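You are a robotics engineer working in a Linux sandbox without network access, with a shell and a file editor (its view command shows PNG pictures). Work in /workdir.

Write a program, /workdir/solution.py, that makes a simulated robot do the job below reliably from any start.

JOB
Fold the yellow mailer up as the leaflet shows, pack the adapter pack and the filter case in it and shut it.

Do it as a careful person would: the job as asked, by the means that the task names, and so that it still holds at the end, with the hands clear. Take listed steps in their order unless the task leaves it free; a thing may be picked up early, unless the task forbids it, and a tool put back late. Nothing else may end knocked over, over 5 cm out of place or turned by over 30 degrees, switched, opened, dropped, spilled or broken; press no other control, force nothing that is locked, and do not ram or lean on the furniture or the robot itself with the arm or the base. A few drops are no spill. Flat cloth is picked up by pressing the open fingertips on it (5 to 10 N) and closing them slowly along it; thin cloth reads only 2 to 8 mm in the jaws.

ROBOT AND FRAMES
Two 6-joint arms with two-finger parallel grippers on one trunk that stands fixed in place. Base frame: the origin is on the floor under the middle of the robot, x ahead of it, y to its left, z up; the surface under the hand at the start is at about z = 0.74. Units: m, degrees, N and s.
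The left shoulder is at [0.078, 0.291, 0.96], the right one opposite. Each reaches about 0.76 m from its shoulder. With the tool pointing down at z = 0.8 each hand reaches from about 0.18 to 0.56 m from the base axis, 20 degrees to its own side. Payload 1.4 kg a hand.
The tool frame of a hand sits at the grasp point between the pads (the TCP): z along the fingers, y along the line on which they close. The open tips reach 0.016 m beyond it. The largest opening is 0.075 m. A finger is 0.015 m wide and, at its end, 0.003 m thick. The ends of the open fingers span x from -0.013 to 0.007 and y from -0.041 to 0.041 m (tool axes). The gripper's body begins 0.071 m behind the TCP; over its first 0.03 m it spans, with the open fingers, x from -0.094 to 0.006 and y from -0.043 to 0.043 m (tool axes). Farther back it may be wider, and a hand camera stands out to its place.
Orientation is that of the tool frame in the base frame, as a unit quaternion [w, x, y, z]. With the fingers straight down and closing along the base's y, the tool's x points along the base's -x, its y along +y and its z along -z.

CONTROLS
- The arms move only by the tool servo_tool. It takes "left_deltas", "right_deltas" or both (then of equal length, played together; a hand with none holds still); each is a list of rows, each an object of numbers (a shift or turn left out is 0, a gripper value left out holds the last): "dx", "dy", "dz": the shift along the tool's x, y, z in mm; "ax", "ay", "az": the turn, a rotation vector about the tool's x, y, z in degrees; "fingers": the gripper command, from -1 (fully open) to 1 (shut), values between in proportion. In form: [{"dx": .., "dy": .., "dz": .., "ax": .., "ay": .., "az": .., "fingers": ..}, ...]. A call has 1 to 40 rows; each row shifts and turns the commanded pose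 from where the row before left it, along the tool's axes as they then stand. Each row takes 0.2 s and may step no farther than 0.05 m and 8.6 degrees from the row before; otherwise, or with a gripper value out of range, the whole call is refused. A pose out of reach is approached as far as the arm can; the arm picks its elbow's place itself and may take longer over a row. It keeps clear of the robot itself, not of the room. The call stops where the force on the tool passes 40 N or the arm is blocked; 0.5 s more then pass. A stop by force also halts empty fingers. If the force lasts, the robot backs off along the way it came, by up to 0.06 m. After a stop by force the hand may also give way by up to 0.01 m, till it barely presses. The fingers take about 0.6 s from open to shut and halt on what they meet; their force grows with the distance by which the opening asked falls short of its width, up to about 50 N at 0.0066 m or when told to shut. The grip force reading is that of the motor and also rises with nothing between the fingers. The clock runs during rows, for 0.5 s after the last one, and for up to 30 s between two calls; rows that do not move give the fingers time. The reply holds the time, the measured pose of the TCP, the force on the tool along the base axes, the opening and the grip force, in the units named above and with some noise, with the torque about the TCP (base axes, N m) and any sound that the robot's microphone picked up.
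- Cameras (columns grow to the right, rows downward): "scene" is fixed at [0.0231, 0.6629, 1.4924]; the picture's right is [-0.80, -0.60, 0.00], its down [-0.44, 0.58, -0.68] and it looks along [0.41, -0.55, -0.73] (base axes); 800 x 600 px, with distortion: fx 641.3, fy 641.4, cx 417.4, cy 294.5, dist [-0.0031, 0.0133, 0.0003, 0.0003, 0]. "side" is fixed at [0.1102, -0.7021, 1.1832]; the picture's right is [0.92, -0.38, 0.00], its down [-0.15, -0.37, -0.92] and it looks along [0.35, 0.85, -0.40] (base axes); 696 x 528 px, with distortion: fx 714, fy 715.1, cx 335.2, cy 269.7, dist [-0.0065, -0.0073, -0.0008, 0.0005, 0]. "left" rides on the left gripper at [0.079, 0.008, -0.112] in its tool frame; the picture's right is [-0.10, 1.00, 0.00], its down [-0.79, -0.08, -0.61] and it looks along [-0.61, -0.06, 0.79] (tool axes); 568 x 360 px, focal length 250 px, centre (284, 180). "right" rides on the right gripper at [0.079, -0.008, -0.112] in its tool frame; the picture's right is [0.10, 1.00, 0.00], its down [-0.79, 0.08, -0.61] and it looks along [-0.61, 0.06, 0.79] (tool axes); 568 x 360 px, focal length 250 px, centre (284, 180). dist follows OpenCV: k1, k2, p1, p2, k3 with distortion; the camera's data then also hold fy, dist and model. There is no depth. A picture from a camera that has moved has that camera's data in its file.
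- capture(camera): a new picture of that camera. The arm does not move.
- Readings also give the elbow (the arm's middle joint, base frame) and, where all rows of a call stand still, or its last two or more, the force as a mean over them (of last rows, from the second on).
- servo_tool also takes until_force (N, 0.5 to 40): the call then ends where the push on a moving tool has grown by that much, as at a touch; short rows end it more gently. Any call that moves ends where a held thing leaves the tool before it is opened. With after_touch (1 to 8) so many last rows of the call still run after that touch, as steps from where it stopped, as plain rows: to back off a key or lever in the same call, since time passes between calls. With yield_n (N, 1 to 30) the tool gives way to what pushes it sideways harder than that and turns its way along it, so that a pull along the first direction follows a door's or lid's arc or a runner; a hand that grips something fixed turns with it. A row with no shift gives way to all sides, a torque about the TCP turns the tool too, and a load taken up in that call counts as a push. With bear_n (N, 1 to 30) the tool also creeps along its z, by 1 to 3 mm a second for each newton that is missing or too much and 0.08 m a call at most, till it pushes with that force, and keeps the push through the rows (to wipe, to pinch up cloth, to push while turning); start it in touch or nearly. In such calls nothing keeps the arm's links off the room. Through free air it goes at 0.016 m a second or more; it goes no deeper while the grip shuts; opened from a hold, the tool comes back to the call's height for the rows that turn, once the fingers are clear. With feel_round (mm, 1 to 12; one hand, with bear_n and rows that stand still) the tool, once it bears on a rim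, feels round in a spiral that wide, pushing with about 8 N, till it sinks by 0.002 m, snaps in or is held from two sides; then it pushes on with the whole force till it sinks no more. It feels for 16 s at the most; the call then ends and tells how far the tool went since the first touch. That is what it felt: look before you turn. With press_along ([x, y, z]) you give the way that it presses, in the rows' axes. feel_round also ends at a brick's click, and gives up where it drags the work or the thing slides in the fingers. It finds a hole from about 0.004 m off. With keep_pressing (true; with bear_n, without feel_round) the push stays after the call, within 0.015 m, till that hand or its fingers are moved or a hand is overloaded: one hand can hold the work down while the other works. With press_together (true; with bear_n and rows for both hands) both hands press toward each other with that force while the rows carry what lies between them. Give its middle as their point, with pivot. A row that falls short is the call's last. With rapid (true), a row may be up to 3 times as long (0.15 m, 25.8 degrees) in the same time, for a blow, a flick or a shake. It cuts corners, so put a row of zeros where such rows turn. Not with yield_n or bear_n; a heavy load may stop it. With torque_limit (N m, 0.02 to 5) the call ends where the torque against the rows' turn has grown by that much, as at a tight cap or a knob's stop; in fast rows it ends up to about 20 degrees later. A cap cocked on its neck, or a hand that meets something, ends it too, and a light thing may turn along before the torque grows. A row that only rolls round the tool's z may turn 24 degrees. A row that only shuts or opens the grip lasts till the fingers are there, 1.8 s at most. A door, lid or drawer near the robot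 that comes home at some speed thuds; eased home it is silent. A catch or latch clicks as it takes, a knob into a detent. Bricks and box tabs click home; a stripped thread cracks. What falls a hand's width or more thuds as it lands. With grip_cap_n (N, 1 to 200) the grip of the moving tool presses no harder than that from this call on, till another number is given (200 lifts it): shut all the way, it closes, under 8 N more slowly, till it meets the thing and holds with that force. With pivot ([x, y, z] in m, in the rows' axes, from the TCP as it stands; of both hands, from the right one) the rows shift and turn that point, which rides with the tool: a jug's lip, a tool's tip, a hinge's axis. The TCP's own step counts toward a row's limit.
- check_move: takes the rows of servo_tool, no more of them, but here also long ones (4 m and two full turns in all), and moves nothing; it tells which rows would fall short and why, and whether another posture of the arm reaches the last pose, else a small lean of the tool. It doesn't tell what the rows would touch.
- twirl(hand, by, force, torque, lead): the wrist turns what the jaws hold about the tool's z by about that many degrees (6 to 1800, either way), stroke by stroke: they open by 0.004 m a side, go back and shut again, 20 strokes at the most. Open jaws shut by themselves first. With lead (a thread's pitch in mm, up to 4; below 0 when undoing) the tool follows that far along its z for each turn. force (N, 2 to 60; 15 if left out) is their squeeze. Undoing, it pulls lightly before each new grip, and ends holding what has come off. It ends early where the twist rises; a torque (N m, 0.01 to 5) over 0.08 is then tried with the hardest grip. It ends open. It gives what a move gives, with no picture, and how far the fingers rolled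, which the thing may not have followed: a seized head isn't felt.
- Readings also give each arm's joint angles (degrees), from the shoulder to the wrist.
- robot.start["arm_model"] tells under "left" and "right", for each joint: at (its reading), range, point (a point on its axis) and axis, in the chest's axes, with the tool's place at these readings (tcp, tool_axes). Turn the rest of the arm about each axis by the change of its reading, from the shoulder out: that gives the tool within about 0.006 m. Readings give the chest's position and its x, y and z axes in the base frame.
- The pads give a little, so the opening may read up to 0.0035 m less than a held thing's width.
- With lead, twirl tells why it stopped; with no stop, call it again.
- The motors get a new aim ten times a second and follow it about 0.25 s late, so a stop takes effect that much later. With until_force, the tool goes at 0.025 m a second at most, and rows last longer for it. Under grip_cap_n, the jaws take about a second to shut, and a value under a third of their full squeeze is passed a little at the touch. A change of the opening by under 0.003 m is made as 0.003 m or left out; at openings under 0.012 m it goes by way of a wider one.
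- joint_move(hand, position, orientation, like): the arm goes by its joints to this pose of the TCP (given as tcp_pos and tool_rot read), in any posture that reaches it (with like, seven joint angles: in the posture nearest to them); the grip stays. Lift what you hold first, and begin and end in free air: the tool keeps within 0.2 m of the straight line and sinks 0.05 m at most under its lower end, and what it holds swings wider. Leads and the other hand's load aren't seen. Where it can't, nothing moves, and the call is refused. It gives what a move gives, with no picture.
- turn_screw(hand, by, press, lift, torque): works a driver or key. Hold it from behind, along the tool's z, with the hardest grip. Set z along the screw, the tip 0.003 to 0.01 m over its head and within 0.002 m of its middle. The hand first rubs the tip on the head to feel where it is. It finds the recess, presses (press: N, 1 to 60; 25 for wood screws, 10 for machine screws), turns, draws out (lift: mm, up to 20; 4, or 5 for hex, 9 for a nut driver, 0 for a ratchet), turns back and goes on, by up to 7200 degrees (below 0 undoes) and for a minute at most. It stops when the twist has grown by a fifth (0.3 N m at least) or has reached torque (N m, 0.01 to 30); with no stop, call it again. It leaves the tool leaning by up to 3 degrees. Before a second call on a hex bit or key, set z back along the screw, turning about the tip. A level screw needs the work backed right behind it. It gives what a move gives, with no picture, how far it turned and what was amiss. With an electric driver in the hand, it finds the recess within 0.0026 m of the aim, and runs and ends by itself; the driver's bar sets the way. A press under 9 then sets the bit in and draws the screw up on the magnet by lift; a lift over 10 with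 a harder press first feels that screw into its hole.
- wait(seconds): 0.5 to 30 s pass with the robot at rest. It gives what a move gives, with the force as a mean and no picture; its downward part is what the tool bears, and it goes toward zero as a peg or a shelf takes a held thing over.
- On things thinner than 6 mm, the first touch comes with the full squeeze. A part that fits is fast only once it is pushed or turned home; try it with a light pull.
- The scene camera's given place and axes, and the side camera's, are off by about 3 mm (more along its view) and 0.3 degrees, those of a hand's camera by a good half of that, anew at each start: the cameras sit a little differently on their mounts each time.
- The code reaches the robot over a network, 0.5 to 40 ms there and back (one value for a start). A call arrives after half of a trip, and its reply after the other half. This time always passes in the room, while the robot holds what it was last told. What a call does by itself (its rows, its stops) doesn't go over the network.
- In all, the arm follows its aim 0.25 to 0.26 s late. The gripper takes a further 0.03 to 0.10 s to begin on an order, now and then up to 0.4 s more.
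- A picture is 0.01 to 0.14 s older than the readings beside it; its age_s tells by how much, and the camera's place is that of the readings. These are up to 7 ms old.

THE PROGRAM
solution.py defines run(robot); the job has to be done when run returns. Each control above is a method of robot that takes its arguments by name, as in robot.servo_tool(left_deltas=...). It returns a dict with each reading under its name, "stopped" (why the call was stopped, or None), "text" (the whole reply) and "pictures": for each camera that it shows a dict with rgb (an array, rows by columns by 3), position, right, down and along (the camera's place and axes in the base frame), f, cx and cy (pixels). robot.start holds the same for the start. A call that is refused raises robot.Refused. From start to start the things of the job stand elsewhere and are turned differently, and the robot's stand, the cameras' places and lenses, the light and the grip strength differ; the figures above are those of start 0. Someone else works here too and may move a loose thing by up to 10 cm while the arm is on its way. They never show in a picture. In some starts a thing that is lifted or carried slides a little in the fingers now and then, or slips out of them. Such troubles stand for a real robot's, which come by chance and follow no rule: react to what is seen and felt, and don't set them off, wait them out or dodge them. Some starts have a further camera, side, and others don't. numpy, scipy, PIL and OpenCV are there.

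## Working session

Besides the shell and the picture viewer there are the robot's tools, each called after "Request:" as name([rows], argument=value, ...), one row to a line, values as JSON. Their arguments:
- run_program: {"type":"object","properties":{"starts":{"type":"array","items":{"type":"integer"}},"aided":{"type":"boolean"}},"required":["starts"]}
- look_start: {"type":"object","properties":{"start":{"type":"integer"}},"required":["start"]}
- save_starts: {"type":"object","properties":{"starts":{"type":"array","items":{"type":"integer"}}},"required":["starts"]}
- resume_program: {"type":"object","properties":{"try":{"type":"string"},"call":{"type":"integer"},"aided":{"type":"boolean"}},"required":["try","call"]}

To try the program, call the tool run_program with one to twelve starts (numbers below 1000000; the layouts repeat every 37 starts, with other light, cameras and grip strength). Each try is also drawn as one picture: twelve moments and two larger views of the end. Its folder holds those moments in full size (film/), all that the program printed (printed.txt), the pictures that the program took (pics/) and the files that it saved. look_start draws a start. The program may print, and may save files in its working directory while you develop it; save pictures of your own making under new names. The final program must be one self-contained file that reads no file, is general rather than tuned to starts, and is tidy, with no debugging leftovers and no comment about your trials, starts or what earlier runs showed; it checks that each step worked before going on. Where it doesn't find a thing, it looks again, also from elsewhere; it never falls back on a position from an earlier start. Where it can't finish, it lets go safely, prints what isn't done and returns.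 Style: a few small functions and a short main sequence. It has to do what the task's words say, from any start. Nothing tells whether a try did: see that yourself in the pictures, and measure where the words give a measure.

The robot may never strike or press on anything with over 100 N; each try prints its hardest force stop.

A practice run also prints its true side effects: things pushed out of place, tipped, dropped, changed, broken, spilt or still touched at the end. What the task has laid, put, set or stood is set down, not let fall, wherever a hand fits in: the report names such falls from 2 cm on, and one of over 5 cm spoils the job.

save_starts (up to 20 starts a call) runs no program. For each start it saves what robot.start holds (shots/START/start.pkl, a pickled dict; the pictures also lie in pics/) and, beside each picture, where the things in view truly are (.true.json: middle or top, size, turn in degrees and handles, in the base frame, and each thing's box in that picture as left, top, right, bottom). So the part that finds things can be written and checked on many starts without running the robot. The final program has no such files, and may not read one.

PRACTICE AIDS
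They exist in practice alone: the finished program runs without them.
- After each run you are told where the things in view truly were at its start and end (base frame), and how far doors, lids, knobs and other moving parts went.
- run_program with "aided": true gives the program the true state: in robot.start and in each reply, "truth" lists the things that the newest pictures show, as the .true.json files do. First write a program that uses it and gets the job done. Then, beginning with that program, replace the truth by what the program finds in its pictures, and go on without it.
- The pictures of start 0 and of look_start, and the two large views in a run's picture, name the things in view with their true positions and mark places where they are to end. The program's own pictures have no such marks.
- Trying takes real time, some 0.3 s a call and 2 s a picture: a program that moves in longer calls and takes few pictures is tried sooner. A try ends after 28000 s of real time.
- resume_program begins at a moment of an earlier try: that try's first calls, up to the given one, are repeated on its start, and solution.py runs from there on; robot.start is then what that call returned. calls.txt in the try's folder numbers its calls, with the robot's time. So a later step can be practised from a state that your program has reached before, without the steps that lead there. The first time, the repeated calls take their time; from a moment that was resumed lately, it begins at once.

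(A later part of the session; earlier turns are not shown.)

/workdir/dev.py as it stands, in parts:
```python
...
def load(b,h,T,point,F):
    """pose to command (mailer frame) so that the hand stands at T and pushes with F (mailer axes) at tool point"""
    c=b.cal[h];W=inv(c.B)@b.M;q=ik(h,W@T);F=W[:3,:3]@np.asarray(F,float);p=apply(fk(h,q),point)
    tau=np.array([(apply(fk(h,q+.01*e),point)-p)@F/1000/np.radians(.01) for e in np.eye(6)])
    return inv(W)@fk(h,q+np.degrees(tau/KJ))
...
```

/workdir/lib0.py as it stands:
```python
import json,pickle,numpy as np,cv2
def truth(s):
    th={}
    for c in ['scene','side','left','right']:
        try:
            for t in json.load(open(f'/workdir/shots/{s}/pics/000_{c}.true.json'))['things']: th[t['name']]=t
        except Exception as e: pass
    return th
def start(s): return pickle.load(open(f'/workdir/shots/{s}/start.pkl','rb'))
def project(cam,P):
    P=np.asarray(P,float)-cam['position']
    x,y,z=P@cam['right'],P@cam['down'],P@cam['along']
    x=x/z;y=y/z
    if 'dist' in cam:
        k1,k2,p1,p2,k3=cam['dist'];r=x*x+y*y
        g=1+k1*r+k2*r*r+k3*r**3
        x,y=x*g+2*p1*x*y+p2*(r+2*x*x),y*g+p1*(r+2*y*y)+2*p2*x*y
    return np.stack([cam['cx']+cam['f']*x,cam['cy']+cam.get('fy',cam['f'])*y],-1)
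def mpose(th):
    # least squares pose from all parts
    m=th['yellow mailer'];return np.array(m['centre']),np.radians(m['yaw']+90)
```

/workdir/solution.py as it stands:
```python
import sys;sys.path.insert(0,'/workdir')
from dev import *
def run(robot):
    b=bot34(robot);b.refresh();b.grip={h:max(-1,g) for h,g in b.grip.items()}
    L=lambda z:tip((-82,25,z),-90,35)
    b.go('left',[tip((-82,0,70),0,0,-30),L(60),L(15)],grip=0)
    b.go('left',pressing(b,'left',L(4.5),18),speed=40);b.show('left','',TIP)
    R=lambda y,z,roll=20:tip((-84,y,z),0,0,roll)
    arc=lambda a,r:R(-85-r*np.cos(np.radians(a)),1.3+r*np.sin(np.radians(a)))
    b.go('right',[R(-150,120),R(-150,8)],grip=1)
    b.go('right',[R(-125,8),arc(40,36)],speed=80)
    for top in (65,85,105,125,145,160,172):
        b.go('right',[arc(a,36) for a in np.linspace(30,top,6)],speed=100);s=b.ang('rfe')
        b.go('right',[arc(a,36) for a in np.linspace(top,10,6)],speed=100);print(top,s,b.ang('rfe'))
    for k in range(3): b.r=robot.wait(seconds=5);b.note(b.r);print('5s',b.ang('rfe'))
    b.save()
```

View /workdir/runs/029_start34/film.png

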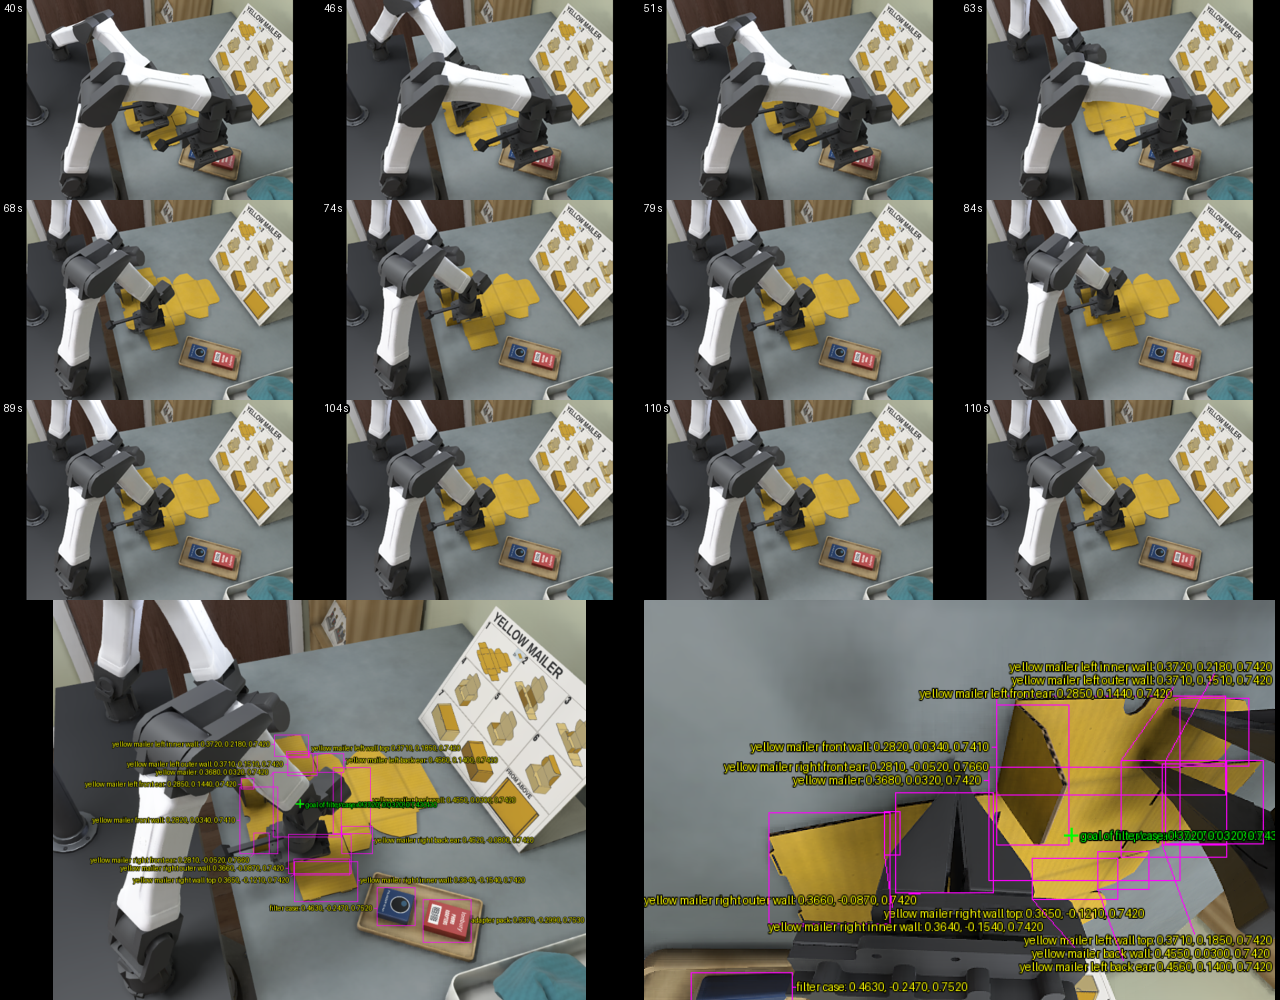

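```bash
cd /workdir; cat cal3.py; cat cal4.py; cat top.py; python -c "
import pickle,numpy as np
np.set_printoptions(precision=1,suppress=True,linewidth=200)
print(pickle.load(open('cal34.pkl','rb')));print(pickle.load(open('caps.pkl','rb')))
import lib0
s=lib0.start(0);print([k for k in s]);print({k:v for k,v in s['pictures']['left'].items() if k!='rgb'})
"; grep -l "snap" runs/*/solution.py | head; cat runs/005_start34/solution.py | head -40
```

```text
import pickle
from blank0 import *
import blank0
np.set_printoptions(precision=2,suppress=True,linewidth=200)
log=pickle.load(open('runs/005_start34/log.pkl','rb'))
M=pose((370.8,17,742.6),turn(Z,3.2))
out=[]
for e in log:
    if e['kind']!='pic' or e['cam'] not in SIDE:continue
    cam=e['pic'];h=e['cam'];Tc=campose(cam);C0=inv(Tc)@M
    C,n,res=fit(cam,C0,(40,30,20,12,8,5,3,3))
    Tt=readpose(e['r'],h)
    out.append([h,ik(h,Tt),Tt,None,cam,C,n,res,ik(h,e['cmd'][h])])
# refine the outline: alternate
for it in range(3):
    S=np.zeros(len(SP));W=np.zeros(len(SP))
    for o in out:
        if o[7]>.25: continue
        cam,C=o[4],o[5];ok,u,n=edges(cam,yellowness(cam['rgb']),C,3)
        p=proj(cam,apply(C,blank0.SP));g=((proj(cam,apply(C,blank0.SP+SN))-p)*n).sum(1);d=((u-p)*n).sum(1)
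        ok&=np.abs(d)<2
        S+=ok*d*g;W+=ok*g*g
    d=S/(W+.5)
    blank0.SP+=d[:,None]*SN
    for o in out: o[5],o[6],o[7]=fit(o[4],o[5],(3,))
k=4
u,v=np.meshgrid(np.arange(250*k)/k-20,np.arange(420*k)/k-290)
acc=0;ws=0
for o in out:
    if o[7]>.25: continue
    cam,C=o[4],o[5]
    for sg in (1,-1):
        P=apply(C,np.stack([-v,sg*u,0*u],-1));px=proj(cam,P).astype(np.float32)
        im=cv2.remap(cam['rgb'],px[...,0],px[...,1],cv2.INTER_CUBIC).astype(float)
        w=(px[...,0]>2)*(px[...,0]<565)*(px[...,1]>2)*(px[...,1]<140)*(100/np.maximum(P[...,2],1))**6
        acc=acc+im*w[...,None];ws=ws+w
im=np.clip(acc/(ws[...,None]+1e-12),0,255).astype('uint8')[...,::-1].copy()
cv2.polylines(im,[np.round(np.stack([OUT[:,1]+20,290-OUT[:,0]],1)*k*16).astype(np.int32)],True,(255,0,255),1,cv2.LINE_AA,4)
cv2.imwrite('v/a.png',np.rot90(im))
for o in out:
    o[3]=M@inv(o[5])@inv(campose(o[4]))@o[2];h=o[0]
    print(h[0],o[6],round(o[7],2),o[1].round(),ik(h,o[3])-o[1],o[8]-o[1])
pickle.dump(out,open('cal1.pkl','wb'));np.save('sp.npy',blank0.SP)
import pickle
from blank0 import *
out=pickle.load(open('cal1.pkl','rb'));V={}
for h in SIDE:
    D=[o for o in out if o[0]==h]
    def res(v):
        c=Cal(h,v);r=[]
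        for o in D:
            E=inv(c.B@fk(h,o[1]+c.dq)@c.E)@o[3];r+=[*E[:3,3]/.5,*rotvec(E[:3,:3])/.1]
        return np.r_[r,v/[1,1,1,3,3,3,15,15,15,1,1,1,1.5,1.5,1.5,.2,.2,.2]]
    r=least_squares(res,np.zeros(18));V[h]=r.x;print(h,r.x.round(2),r.fun[:120].reshape(-1,6).std(0))
pickle.dump(V,open('cal34.pkl','wb'))
import lib0,cv2,numpy as np,sys
S=3.2
def top(s):
    st=lib0.start(s);th=lib0.truth(s);out=None
    x,y=np.meshgrid(np.arange(1000,0,-S),np.arange(700,-600,-S),indexing='ij');P=np.stack([x,y,0*x+741],-1)/1000
    for c in('scene',):
        cam=st['pictures'][c];q=lib0.project(cam,P).astype(np.float32);im=cv2.remap(cam['rgb'][...,::-1].copy(),q[...,0],q[...,1],cv2.INTER_LINEAR)
    px=lambda x,y:(int((700-y)/S),int((1000-x)/S))
    for yy in(300,-300): cv2.circle(im,px(60,yy),int(535/S),(255,255,255),1);cv2.circle(im,px(60,yy),5,(255,0,255),-1)
    cv2.line(im,px(162,700),px(162,-600),(0,0,255),1)
    t=th.get('goods tray')
    if t: cv2.polylines(im,[np.array([px(*p) for p in cv2.boxPoints(((t['centre'][0]*1000,t['centre'][1]*1000),(t['size'][0]*1000,t['size'][1]*1000),t['yaw']))])],True,(0,255,0),1)
    m=th['yellow mailer'];cv2.putText(im,f"{s}: {m['centre'][0]*1000:.0f},{m['centre'][1]*1000:.0f},{m['yaw']+90:.0f}",(4,16),0,.55,(0,255,255),2)
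    return im
for k,r in enumerate((range(0,20),range(20,37))):
    I=[top(s) for s in r];I+=[0*I[0]]*(20-len(I))
    cv2.imwrite(f'v/top{k}.png',np.vstack([np.hstack(I[i:i+5]) for i in range(0,20,5)]))
{'left': array([  0. ,  -0. ,   0. ,  -3.4,   0. ,   1.1, -14. ,   2.2,   1.4,   0.4,  -0.2,  -0. ,  -0.6,   0. ,   1.8,  -0. ,   0. ,  -0. ]), 'right': array([-0.1,  0.4,  0.3,  0.4, -0.7, -1.3,  3.8,  0.2, -1.1, -0.4, -0.4, -0.1, -0.4,  1.7, -0.6, -0.1,  0. , -0. ])}
(array([[   1. ,    0. ,    0. ,   20. ,    0. ,    0. ,  250. ,   40. ,    0. ],
       [   2. ,    0. ,    0. ,    0. ,   40. ,    0. ,   60. ,   42. ,    0. ],
       [   2. ,   40. ,    0. ,   60. ,  235. ,    0. ,   60. ,   30. ,    0. ],
       [   3. ,    3.7,   -8.5,    5.7,   10.8,    7.4,   12.6,   39.5,    0. ],
       [   3. ,   12. ,   -0.3,    8.8,   51.1,    3.2,   75.5,   25.6,    0. ],
       [   3. ,   72.3,    1. ,   48.7,   81. ,    3.6,   74.1,   28.6,    0. ],
       [   4. ,   -2.3,    5.8,  -22. ,   21.5,   -1.3,    4.5,   26.6,    0. ],
       [   5. ,   30.1,    0.2,    0.7,   75.9,    0.8,   -9.6,    8.4,    0. ],
       [   6. ,  -84.5,  -37.9,  -92.5,  -83.5,   27.2, -100.1,    1.8,    0. ],
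       [   6. ,   -3.5,  -37.5,  -80.9,   -6.6,   40.3,  -91.9,    3.2,    0. ],
       [   6. ,  -14.5,   -0.5, -121.9,   69.4,    5.8, -110.4,    5.1,    0. ],
       [   6. ,   97.2,    3.7, -121.7,   78.4,   -0.9, -118.1,    6.4,    0. ],
       [   6. ,    7.7,   -1.9,   16.1,   14. ,   10.8,  -45.4,   -0.4,    1. ],
       [   6. ,    7.7,    1.9,   16.1,   14. ,  -10.8,  -45.4,   -0.4,   -1. ],
       [   6. ,   -6.5,   -0.4,   11.8,  -53. ,   20.1,  -59.9,    0.9,    1. ],
       [   6. ,   -6.5,    0.4,   11.8,  -53. ,  -20.1,  -59.9,    0.9,   -1. ],
       [   6. ,  -50.6,   12. ,  -54.6,  -95.4,   12.8,  -66.3,    0.8,    1. ],
       [   6. ,  -50.6,  -12. ,  -54.6,  -95.4,  -12.8,  -66.3,    0.8,   -1. ]]), array([162.2, 801.8, 870.4]))
['stopped', 'text', 'clock', 'left_tcp_pos', 'left_tool_rot', 'left_wrist_force', 'left_torque', 'left_gripper_width', 'left_gripper_force', 'left_joint angles', 'left_elbow', 'right_tcp_pos', 'right_tool_rot', 'right_wrist_force', 'right_torque', 'right_gripper_width', 'right_gripper_force', 'right_joint angles', 'right_elbow', 'chest position', 'chest axes', 'pictures', 'arm_model']
{'position': array([0.2, 0.2, 1.1]), 'right': array([ 0.1,  1. , -0. ]), 'down': array([ 0.8, -0.1,  0.6]), 'along': array([ 0.6, -0.1, -0.8]), 'f': 250.3, 'cx': 284.0, 'cy': 180.0, 'age_s': 0.029}
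runs/004_start0/solution.py
runs/005_start34/solution.py
runs/006_start34/solution.py
runs/008_start34/solution.py
runs/009_start34/solution.py
runs/010_start34/solution.py
runs/011_start34/solution.py
runs/012_start34/solution.py
runs/014_start34/solution.py
runs/015_start34/solution.py
import sys;sys.path.insert(0,'/workdir')
from dev import *
def run(robot):
    b=Bot(robot)
    m=b.truth['yellow mailer'];c=np.array(m['centre'])*1000
    rng=np.random.default_rng(2)
    def sample(h):
        while True:
            R=turn(Z,rng.uniform(-100,100)-40*SIDE[h])@turn(X,rng.uniform(-40,40))@turn(Y,rng.uniform(-45,35))@DOWN
            look=R@turn(Y,-18)@Z
            tgt=c+[rng.uniform(0,70),rng.uniform(-40,40),0]
            p=tgt-look*rng.uniform(200,330)-R@[79,0,-112]
            T=pose(p,R)
            if p[2]>800 and p[2]<950 and margin(h,T)>8 and p[0]>250 and p[0]<480 and apply(T,[90,0,-112])[0]>200: return T
    park={'left':pose((300,350,950),DOWN),'right':pose((300,-350,950),DOWN)}
    for h in ['left','right']:
        o='right' if h=='left' else 'left'
        b.go(o,park[o])
        Ts=[sample(h) for i in range(20)]
        while Ts:
            Ts.sort(key=lambda T:np.abs(ik(h,T)-ik(h,b.cmd[h])).max())
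            T=Ts.pop(0);b.go(h,[T,T,T]);b.snap(h)
    b.both(park['left'],park['right']);b.snap('scene');b.snap('side')
    b.save()
```

```bash
cd /workdir; for r in 016 018 022 026; do echo == $r; cat runs/${r}_start34/solution.py | tail -n +4 | cut -c1-220; head -c 1500 runs/${r}_start34/printed.txt; done
```

```text
== 016
    b=bot34(robot);b.snap('scene')
    L=lambda z:hand((0,20,z),-90,35,0)
    P=(-3,-37.5,16)
    R=lambda y,z,lean=30:hand((0,y,z),0,0,lean,P)
    A=('row','rwt','riw')
    b.both([L(120),L(20)],[R(-222,120),R(-222,20)],gl=-1,gr=-1)
    b.both(L(-4),R(-222,-.5),speed=40);b.show('left')
    b.go('right',[R(-206,-.5),R(-205,10),R(-202,25),R(-180,28),R(-150,36)],speed=50);b.show('right','up',P);print(b.ang(*A))
    for y,z,lean in[(-150,36,30),(-125,45,25),(-105,50,15),(-90,50,10),(-75,48,10),(-60,42,10)]:
        if not b.go('right',R(y,z,lean),speed=80): break
        b.show('right','in',P);print(b.ang(*A))
        if y==-90:b.snap('side')
        b.go('right',R(-175,30),speed=80);print('  back',b.ang(*A))
    b.r=robot.wait(seconds=5);b.note(b.r);print('5s',b.ang(*A))
    b.snap('side')
    b.save()
3  l tip [-1.9 18.8  5.1] off [-1.9 -1.2  9.1] F [-9.4, 8.4, 25.8] w 0.0746
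4 up r tip [   0.1 -150.7   34.3] off [ 0.1 -0.7 -1.7] F [-3.6, -0.4, -0.3] w 0.0749
row=0.0 rwt=-0.0 riw=-0.0 M[0.371, 0.017, 0.741] -87.0
5 in r tip [   0.1 -150.5   34.4] off [ 0.1 -0.5 -1.6] F [-0.4, -0.4, -1.0] w 0.0749
row=0.0 rwt=-0.0 riw=-0.0 M[0.371, 0.017, 0.741] -87.0
  back row=0.0 rwt=-0.0 riw=-0.0 M[0.371, 0.017, 0.741] -87.0
7 in r tip [  -0.  -125.3   43.8] off [-0.  -0.3 -1.2] F [4.7, 0.9, -1.3] w 0.0749
row=0.0 rwt=-0.0 riw=-0.0 M[0.371, 0.017, 0.741] -87.0
  back row=0.0 rwt=-0.0 riw=-0.0 M[0.371, 0.017, 0.741] -87.0
9 in r tip [  -1.  -104.7   50.6] off [-1.   0.3  0.6] F [-1.6, -0.3, 0.8] w 0.0749
row=0.0 rwt=-0.0 riw=-0.0 M[0.371, 0.016, 0.741] -87.0
  back row=0.0 rwt=-0.0 riw=-0.0 M[0.371, 0.016, 0.741] -87.0
11 in r tip [  0.  -94.1  50.9] off [ 0.  -4.1  0.9] F [-5.2, -5.4, 1.4] w 0.0749
row=0.0 rwt=-0.0 riw=-0.0 M[0.371, 0.016, 0.741] -87.0
  back row=0.0 rwt=-0.0 riw=-0.0 M[0.371, 0.016, 0.741] -87.0
14 in r tip [ -2.6 -93.3  54.6] off [ -2.6 -18.3   6.6] F [4.7, -12.3, 12.4] w 0.0738
row=0.0 rwt=-0.0 riw=-0.0 M[0.371, 0.016, 0.741] -87.0
  back row=0.0 rwt=-0.0 riw=-0.0 M[0.372, 0.016, 0.741] -87.0
16 in r tip [ -4.7 -95.1  54.5] off [ -4.7 -35.1  12.5] F [1.7, -24.3, 22.0] w 0.0731
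row=0.0 rwt=-0.0 riw=-0.0 M[0.372, 0.016, 0.741] -87.0
  back row=0.0 rwt=0.0 riw=0.0 M[0.372, 0.015, 0.741] -87.0
5s row=0.0 rwt=0.0 riw=0.0 M[0.373, 0.015, 0.741] -87.0
== 018
    b=bot34(robot);b.snap('scene')
    R=lambda z:hand((10,-60,z),90,35,0)
    P=(-3,-37.5,16)
    L=lambda x,z,lean=15:hand((x,40,z),-90,20,lean,P)
    arc=lambda a,r,lean=15:L(-56.5-r*np.cos(np.radians(a)),r*np.sin(np.radians(a)),lean)
    b.both([L(-123,120),L(-123,20)],[R(120),R(20)],gl=-1,gr=-1)
    b.both(L(-123,-3),R(0),speed=40);b.show('right');b.show('left','down',P)
    b.go('left',[L(-103,-2)],speed=50);b.show('left','push',P)
    b.go('left',[L(-103,5)],speed=15);b.show('left','up',P);print(b.ang('fw'))
    for a in (15,30,45):
        b.go('left',arc(a,47),speed=40);b.show('left',a,P);print(b.ang('fw'))
    if b.truth['front wall']['now']<15: b.save();return
    for x,z,lean in[(-80,40,15),(-58,42,10),(-45,42,10),(-30,38,10),(-18,28,10),(-10,15,10)]:
        if not b.go('left',L(x,z,lean),speed=80): break
        b.show('left','in',P);print(b.ang('fw'))
        b.go('left',[L(x-15,45),L(-115,40)],speed=100);print('  back',b.ang('fw'))
    b.r=robot.wait(seconds=5);b.note(b.r);print('5s',b.ang('fw'))
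    b.snap('side')
    b.save()
3  r tip [ 10.3 -59.8   4.6] off [0.3 0.2 4.6] F [0.2, -3.4, 15.1] w 0.0749
3 down l tip [-123.8   40.9    1.3] off [-0.8  0.9  4.3] F [-5.5, 6.4, 27.9] w 0.0746
4 push l tip [-121.7   41.3    1.3] off [-18.7   1.3   3.3] F [-7.9, 5.6, 28.8] w 0.0749
5 up l tip [-115.3   41.5    3.1] off [-12.3   1.5  -1.9] F [-1.6, -0.4, 0.5] w 0.0749
fw=0.0 M[0.371, 0.018, 0.741] -87.0
6 15 l tip [-106.2   40.8   10.6] off [-4.3  0.8 -1.6] F [-0.3, -0.4, -2.1] w 0.0749
fw=0.0 M[0.372, 0.019, 0.741] -87.0
7 30 l tip [-98.4  39.9  22.1] off [-1.2 -0.1 -1.4] F [-0.2, 0.2, -1.8] w 0.0749
fw=0.0 M[0.372, 0.019, 0.741] -87.0
8 45 l tip [-89.   41.   32.4] off [ 0.7  1.  -0.9] F [-1.0, -0.5, -2.2] w 0.0749
fw=0.0 M[0.372, 0.019, 0.741] -87.0
== 022
    b=bot34(robot);b.snap('scene')
    b.go('right',hand((350,-250,900),30))
    I=lambda x,z,roll,w:tip((x,40,z),-90,0,roll,w/2)
    def show(t):
        w=b.r['left_gripper_width']*1000;T=b.real('left')
        print(b.n,t,'in',apply(T,(3,w/2,16)),'out',apply(T,(3,-w/2,16)),'w',round(w,1),'F',b.r['left_wrist_force'],b.r['left_gripper_force'],b.ang('fw'));return w
    b.go('left',[I(-47,120,-1.5,75),I(-47,15,-1.5,75)],grip=-1);show('above')
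    b.go('left',I(-47,-3,-1.5,75),speed=40);show('press')
    b.go('left',[I(-47,-3,-1.5,70)]*5,grip=0,grip_cap_n=5);w=show('shut')
    for a in (6,15,30,45):
        b.go('left',I(-47,-3,-a,w),spin=20);w=show(a)
    b.snap('side')
    b.go('left',[I(-47,-3,-45,w)]*3,grip=-1);show('open')
    b.go('left',I(-20,50,-45,75));show('away')
    b.r=robot.wait(seconds=3);b.note(b.r);print('3s',b.ang('fw'))
    b.save()
Traceback (most recent call last):
  File "solution.py", line 5, in run
    b.go('right',hand((350,-250,900),30))
    ~~~~^^^^^^^^^^^^^^^^^^^^^^^^^^^^^^^^^
  File "/workdir/dev.py", line 84, in go
    def go(s,h,goals,speed=200,spin=38,grip=None,**kw): return s.play({h:s.path(h,goals,speed,spin,grip)},**kw)
                                                                         ~~~~~~^^^^^^^^^^^^^^^^^^^^^^^^^
  File "/workdir/dev.py", line 80, in path
    p=[(s.cal[h].cmd(s.M@T),g) for T,g in p]
        ~~~~~~~~~~~~^^^^^^^
  File "/workdir/kin.py", line 50, in cmd
    if q is None: raise ValueError(f'{s.h} out of reach {T[:3,3]}')
                  ^^^^^^^^^^^^^^^^^^^^^^^^^^^^^^^^^^^^^^^^^^^^^^^^^
ValueError: right out of reach [ 351.3 -515.7 1075.6]
== 026
    b=bot34(robot);b.snap('scene')
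    b.go('right',hand((0,-350,160),0))
    X0=-82
    def I(y,z,roll,w,F=0): 
        p=(3,w/2+1,15);return load(b,'left',hand((X0,y,z),0,0,roll,p),p,(0,0,-F))
    def show(t):
        w=b.r['left_gripper_width']*1000;T=b.real('left')
        print(b.n,t,'in',apply(T,(3,w/2,15)),'out',apply(T,(3,-w/2,15)),'w',round(w,1),'F',b.r['left_wrist_force'],b.r['left_gripper_force'],b.ang('rfe'));return w
    b.go('left',[I(-66,120,2.5,75),I(-66,15,2.5,75)],grip=-1);show('above')
    b.go('left',I(-66,2.6,2.5,75,18),speed=40);show('press')
    b.go('left',[I(-66,2.6,2.5,70,18)]*5,grip=0,grip_cap_n=4);w=show('shut')
    if DRY:w=70
    for a in (3,12,24,36,48):
        b.go('left',I(-66,2.6,-a,w,15),spin=20);w=show(a)
    b.snap('side')
    b.go('left',[I(-66,2.6,-48,w,10),I(-66,2.6,-48,75,10),I(-66,2.6,-48,75,10)],grip=-1);show('open')
    b.go('left',I(-60,70,-48,75));show('away')
    b.r=robot.wait(seconds=3);b.note(b.r);print('3s',b.ang('rfe'))
    b.save()
MARGIN left 1.945911370431304 [53.4 63.7 55.8 65.8 91.  55.5]
3 above in [-83.2 -69.5  16.5] out [ -83.4 -144.3   13.5] w 74.9 F [-2.6, 5.2, 1.4] 0.0 rfe=-0.0 M[0.371, 0.017, 0.741] -87.0
4 press in [-81.7 -67.5   0.2] out [ -81.4 -142.3   -2.4] w 74.9 F [2.3, -3.2, 24.4] 0.1 rfe=0.0 M[0.371, 0.017, 0.741] -87.0
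5 shut in [-81.8 -67.9   0.3] out [ -81.8 -135.2   -2.3] w 67.3 F [2.3, -2.0, 24.2] 5.3 rfe=0.2 M[0.371, 0.017, 0.742] -87.0
6 3 in [-81.7 -68.    0.8] out [ -81.6 -135.     4.5] w 67.1 F [2.8, -2.8, 21.5] 4.8 rfe=7.4 M[0.371, 0.017, 0.742] -87.0
7 12 in [-82.4 -70.2   0.8] out [ -82.4 -131.8   14.8] w 63.2 F [0.3, 0.9, 21.5] 4.5 rfe=17.9 M[0.371, 0.018, 0.742] -87.0
8 24 in [-82.5 -72.    1.9] out [ -82.6 -105.2   16.1] w 36.1 F [3.2, 3.4, 16.4] 0.0 rfe=3.5 M[0.371, 0.017, 0.742] -87.0
9 36 in [-81.5 -68.6   0.8] out [-81.7 -98.3  23.2] w 37.2 F [0.0, -3.0, 14.1] 0.1 rfe=3.5 M[0.371, 0.017, 0.742] -87.0
10 48 in [-81.2 -66.9   0.6] out [-82.  -91.6  28.5] w 37.2 F [1.2, -3.6, 12.3] 0.1 rfe=3.5 M[0.371, 0.017, 0.742] -87.0
12 open in [-80.1 -67.6   2.5] out [ -80.9 -116.6   58.5] w 74.4 F [-0.6, -3.5, 8.0] 0.0 rfe=3.5 M[0.371, 0.018, 0.742] -87.0
13 away in [-82.8 -58.5  69.4] out [ -82.7 -108.7  125. ] w 74.9 F [0.9, -1.7, -3.1] 0.1 rfe=3.5 M[0.37, 0.02, 0.742] -88.0
3s rfe=3.5 M[0.37, 0.02, 0.742] -88.0
```

```bash
cd /workdir; for r in 015 017 019 021; do echo == $r; cat runs/${r}_start34/solution.py | tail -n +4 | cut -c1-220; head -c 1300 runs/${r}_start34/printed.txt; done
```

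```text
== 015
    b=bot34(robot);b.snap('scene')
    L=lambda z:hand((0,45,z),-20,10,-5)
    P=(-3,-37.5,16)
    R=lambda y,z,lean=20:hand((0,y,z),0,0,lean,P)
    A=('row','rwt','riw')
    b.both([L(120),L(20)],[R(-226,120,5),R(-226,20,5)],gl=-1,gr=-1)
    b.go('left',L(-4),speed=30);b.show('left')
    for lean in (5,12,20,30):
        b.go('right',[R(-222,20,lean),R(-222,4,lean)],speed=100);b.show('right','above',P)
        b.go('right',R(-222,-2,lean),speed=30);b.show('right','down',P)
        z=apply(b.real('right'),P)[2]
        b.go('right',[R(-222,z,lean),R(-206,z,lean)],speed=40);b.show('right','push',P)
        b.go('right',[R(-205,10,lean)],speed=50);b.show('right','up',P);print(b.ang(*A))
        b.go('right',[R(-203,25,lean)],speed=50);b.show('right','up',P);print(b.ang(*A))
        b.go('right',[R(-226,25,lean)],speed=100);print('away',b.ang(*A))
    b.save()
3  l tip [ 1.2 44.5  4.6] off [ 1.2 -0.5  8.6] F [-1.7, 0.2, 18.2] w 0.0749
4 above r tip [   1.3 -222.2    4.5] off [ 1.3 -0.2  0.5] F [-1.8, -0.6, 2.3] w 0.0749
5 down r tip [   0.3 -222.6   -1.3] off [ 0.3 -0.6  0.7] F [1.5, -0.7, 0.6] w 0.0749
6 push r tip [  -0.9 -212.8   -1.3] off [-0.9 -6.8  0. ] F [-4.8, -4.8, 1.9] w 0.0749
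7 up r tip [  -0.5 -212.4    9.2] off [-0.5 -7.4 -0.8] F [0.4, -1.7, -1.8] w 0.0749
row=3.4 rwt=1.6 riw=1.3 M[0.371, 0.017, 0.741] -87.0
8 up r tip [  -0.3 -209.8   24.1] off [-0.3 -6.8 -0.9] F [0.6, -2.7, -1.5] w 0.0749
row=6.9 rwt=5.0 riw=4.5 M[0.371, 0.017, 0.742] -87.0
away row=-0.1 rwt=0.4 riw=0.5 M[0.371, 0.017, 0.742] -87.0
10 above r tip [   1.1 -221.7    4.4] off [1.1 0.3 0.4] F [-1.4, -0.6, 3.0] w 0.0749
11 down r tip [   0.5 -221.3   -0.7] off [0.5 0.7 1.3] F [0.3, 0.0, 0.9] w 0.0749
12 push r tip [   0.8 -212.9   -0.3] off [ 0.8 -6.9  0.4] F [-2.6, -3.3, 0.8] w 0.0749
13 up r tip [   0.9 -212.4    8.1] off [ 0.9 -7.4 -1.9] F [0.0, -1.6, -2.1] w 0.0749
row=2.9 rwt=1.3 riw=1.0 M[0.371, 0.017, 0.742] -87.0
14 up r tip [   1.  -206.4   23.6] off [ 1.  -3.4 -1.4] F [-2.9, -1.4, -0.6] w 0.0749
row=-0.1 rwt=0.6 riw=0.7 M[0.371, 0.017, 0.742] -87.0
away row=-0.0 rwt=0.6 riw=0.7 M[0.371, 0.017, 0.742] -87.0
16 above r tip [   0.1 -222.     5.1] off == 017
    b=bot34(robot);b.snap('scene')
    L=lambda z:hand((0,65,z),-90,35,0)
    P=(-3,-37.5,16)
    R=lambda y,z,lean=20:hand((0,y,z),0,0,lean,P)
    A=('row','rwt','riw')
    b.both([L(120),L(20)],[R(-222,120),R(-222,20)],gl=-1,gr=-1)
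    b.both(L(0),R(-222,-4),speed=40);b.show('left');b.show('right','down',P)
    b.go('right',[R(-203,-3)],speed=50);b.show('right','push',P)
    b.go('right',[R(-203,3)],speed=15);b.show('right','up',P);print(b.ang(*A))
    b.go('right',[R(-200,25),R(-180,28),R(-150,36)],speed=50);b.show('right','up',P);print(b.ang(*A))
    if b.truth['right outer wall']['now']<5: b.save();return
    for y,z,lean in[(-150,36,20),(-125,45,20),(-105,50,15),(-90,50,10),(-75,48,10),(-60,42,10)]:
        if not b.go('right',R(y,z,lean),speed=80): break
        b.show('right','in',P);print(b.ang(*A))
        if y==-90:b.snap('side')
        b.go('right',R(-175,30),speed=80);print('  back',b.ang(*A))
    b.r=robot.wait(seconds=5);b.note(b.r);print('5s',b.ang(*A))
    b.snap('side')
    b.save()
3  l tip [-1.7 63.5  5.7] off [-1.7 -1.5  5.7] F [-6.5, 6.1, 19.8] w 0.0749
3 down r tip [   1.5 -222.5   -1.9] off [ 1.5 -0.5  2.1] F [-0.4, -0.4, 8.8] w 0.0749
4 push r tip [   0.8 -219.3   -2. ] off [  0.8 -16.3   1. ] F [4.7, -6.6, 10.9] w 0.0749
5 up r tip [   0.2 -213.    -0.7] off [  0.2 -10.   -3.7] F [0.8, -2.3, -1.3] w 0.0749
row=0.1 rwt=-0.0 riw=-0.0 M[0.371, 0.017, 0.741] -87.0
6 up r tip [  -0.7 -196.8   34.5] off [ -0.7 -46.8  -1.5] F [1.7, -15.6, 8.1] w 0.0749
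row=-0.1 rwt=12.4 riw=24.3 M[0.371, 0.017, 0.741] -87.0
== 019
    b=bot34(robot);b.snap('scene')
    R=lambda z:hand((10,-75,z),90,35,0)
    P=(-3,-37.5,16)
    L=lambda x,z,lean=10:hand((x,60,z),-90,0,lean,P)
    arc=lambda a,r,lean=10:L(-56.5-r*np.cos(np.radians(a)),r*np.sin(np.radians(a)),lean)
    b.both([L(-123,120),L(-123,20)],[R(120),R(20)],gl=-1,gr=-1)
    b.both(L(-123,-3),R(-1),speed=40);b.show('right');b.show('left','down',P)
    b.go('left',[L(-103,-2)],speed=50);b.show('left','push',P)
    b.go('left',[L(-103,5)],speed=15);b.show('left','up',P);print(b.ang('fw'))
    for a in (15,30,45):
        b.go('left',arc(a,47),speed=40);b.show('left',a,P);print(b.ang('fw'))
    if b.truth['front wall']['now']<15: b.save();return
    for x,z,lean in[(-80,40,10),(-58,42,10),(-45,42,10),(-30,38,10),(-18,28,10),(-10,15,10)]:
        if not b.go('left',L(x,z,lean),speed=80): break
        b.show('left','in',P);print(b.ang('fw'))
        b.go('left',[L(x-15,45),L(-115,40)],speed=100);print('  back',b.ang('fw'))
    b.r=robot.wait(seconds=5);b.note(b.r);print('5s',b.ang('fw'))
    b.snap('side')
    b.save()
STOP 2 stopped in row 14 (left hand): the arm was blocked (arm near the other arm); the commanded pose is now the measured one ['left hand out of reach, approached as far as the arm can: row 14 (row 14: the arm would meet the other arm; short by 0.012 m and 0.0 degrees)', 'right hand out of reach, approached as far as the arm can: row 14 (row 14: the arm would meet the other arm; short by 0.021 m and 4.0 degrees)']
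3  r tip [  9.6 -77.2   4.4] off [-0.4 -2.2  5.4] F [-5.9, -7.5, 18.1] w 0.0749
3 down l tip [-123.    59.6   -0.6] off [-0.  -0.4  2.4] F [-0.6, -0.4, 2.3] w 0.0749
4 push l tip [-113.7   61.9   -0.5] off [-10.7   1.9   1.5] F [-4.4, 3.5, 0.7] w 0.0749
5 up l tip [-113.    62.3    4. ] off [-10.    2.3  -1. ] F [-2.4, 0.3, -2.4] w 0.0749
fw=1.5 M[0.373, 0.02, 0.743] -88.0
6 15 l tip [-111.7   62.8   11.6] off [-9.9  2.8 -0.6] F [-3.2, -0.4, -4.2] w 0.0749
fw=2.9 M[0.373, 0.02, 0.746] -88.0
7 30 l tip [-99.2  60.1  22.9] off [-2.   0.1 -0.6] F [-0.4, -0.3, -0.9] w 0.0749
fw=0.9 M[0.374, 0.021, 0.742] -88.0
8 45 l tip [-90.3  58.9  33.1] off [-0.5 -1.1 -0.1] F [-1.3, -1.0, -1.3] w 0.0749
fw=0.9 M[0.374, 0.021, 0.742] -88.0
== 021
G=.3
L=lambda x,z,pitch=0,lean=15:tip((x,65,z),-90,pitch,lean,-13)
arc=lambda a,r,p=0:L(-56.5-r*np.cos(np.radians(a)),r*np.sin(np.radians(a)),p)
P=(3,-13,16)
def run(robot):
    b=bot34(robot);b.snap('scene')
    b.go('right',[R(100),R(20)],grip=1)
    b.go('left',[L(-123,120),L(-123,20)],grip=G)
    b.both(L(-123,-3),R(-1),speed=40);b.show('right','',(3,0,16));b.show('left','down',P)
    b.go('left',[L(-103,-2)],speed=50);b.show('left','push',P)
    b.go('left',[L(-103,5)],speed=15);b.show('left','up',P);print(b.ang('fw'))
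    for a,p in ((15,0),(30,0),(45,15),(60,30)):
        b.go('left',arc(a,47,p),speed=40);b.show('left',a,P);print(b.ang('fw'))
    if b.truth['front wall']['now']<15: b.save();return
    for x,z in[(-80,40),(-58,42),(-45,42),(-30,38),(-18,28),(-10,15)]:
        if not b.go('left',L(x,z,35),speed=80): break
        b.show('left','in',P);print(b.ang('fw'))
        b.go('left',[L(x-15,70,35),L(-125,65,35),L(-125,20,35)],speed=150);print('  back',b.ang('fw'))
    b.r=robot.wait(seconds=5);b.note(b.r);print('5s',b.ang('fw'))
    b.snap('side')
    b.save()
if __name__=='__main__':
    b=bot34(Fake())
    for T in [L(-118,0),arc(30,60),arc(60,60,30),L(-58,42,35),L(-18,28,35),L(-10,15,35)]: print(clear(b,T,R(3),G,1))
4  r tip [-23.2 -26.    3.3] off [1.8 4.  4.3] F [-2.8, -0.6, 5.6] w 0.0
4 down l tip [-122.7   64.6   -0.5] off [ 0.3 -0.4  2.5] F [-1.2, -0.5, 8.3] w 0.0265
5 push l tip [-120.8   65.    -1.1] off [-17.8  -0.    0.9] F [-8.2, -3.4, 14.1] w 0.027
6 up l tip [-109.5   66.5    3.7] off [-6.5  1.5 -1.3] F [-0.7, -0.1, -2.5] w 0.0265
fw=0.0 M[0.374, 0.017, 0.741] -88.0
7 15 l tip [-104.8   63.4   10.4] off [-2.9 -1.6 -1.8] F [-1.7, 0.1, -2.1] w 0.0265
fw=0.0 M[0.374, 0.017, 0.741] -88.0
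8 30 l tip [-99.1  64.5  21.9] off [-1.9 -0.5 -1.6] F [-0.1, -0.3, -1.0] w 0.0265
fw=0.0 M[0.374, 0.017, 0.741] -88.0
9 45 l tip [-89.3  65.3  33.1] off [ 0.5  0.3 -0.2] F [1.1, -0.9, -0.4] w 0.0265
fw=0.0 M[0.374, 0.017, 0.741] -88.0
10 60 l tip [-80.1  65.7  40.2] off [-0.1  0.7 -0.5] F [1.7, -1.3, -1.1] w 0.0265
fw=0.0 M[0.374, 0.017, 0.741] -88.0
```

```bash
cd /workdir; python -c "
import pickle,cv2,numpy as np
from kin import *
out=pickle.load(open('cal1.pkl','rb'))
I=[]
for o in out[:6]+out[20:26]:
    im=o[4]['rgb'][...,::-1].copy();cv2.putText(im,f'{o[0]} n={o[6]} {o[7]:.2f}',(5,20),0,.6,(0,255,0),2);I.append(im)
cv2.imwrite('v/a.png',np.vstack([np.hstack(I[i:i+3]) for i in range(0,12,3)]))
"; cat gv.py
```

```text
import pickle,cv2,numpy as np,blank0,glob
from kin import *
L=pickle.load(open(sorted(glob.glob('runs/*/log.pkl'))[-1],'rb'));V=pickle.load(open('cal34.pkl','rb'));c=Cal('left',V['left'])
out=[]
for e in L:
    if e['kind']!='pic':continue
    cam=e['pic'];T=c.true(readpose(e['r'],'left'));C=inv(blank0.campose(cam))@T
    v=-inv(C)[:3,3];ax=[1,0,0] if abs(v[1])>abs(v[0]) else [0,1,0]
    u,w=np.meshgrid(np.arange(-130,130,.6),np.arange(-250,30,.6))
    P=u[...,None]*np.array(ax,float)+w[...,None]*Z+(np.array([0,37.5*np.sign(-v[1]),0]) if ax[0] else np.array([0,0,0]))
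    q=blank0.proj(cam,apply(C,P)).astype(np.float32)
    im=cv2.remap(cam['rgb'][...,::-1].copy(),q[...,0],q[...,1],cv2.INTER_CUBIC);im=(255*(im/255.)**.55).astype(np.uint8)
    for k in range(-120,130,40): cv2.line(im,(int((k+130)/.6),0),(int((k+130)/.6),8),(0,0,255));cv2.putText(im,str(k),(int((k+130)/.6)-10,20),0,.35,(0,0,255))
    for k in range(-240,30,40): cv2.line(im,(0,int((k+250)/.6)),(8,int((k+250)/.6)),(0,0,255));cv2.putText(im,str(k),(10,int((k+250)/.6)+4),0,.35,(0,0,255))
    out.append(im);print(v)
cv2.imwrite('v/a.png',np.hstack(out))
```

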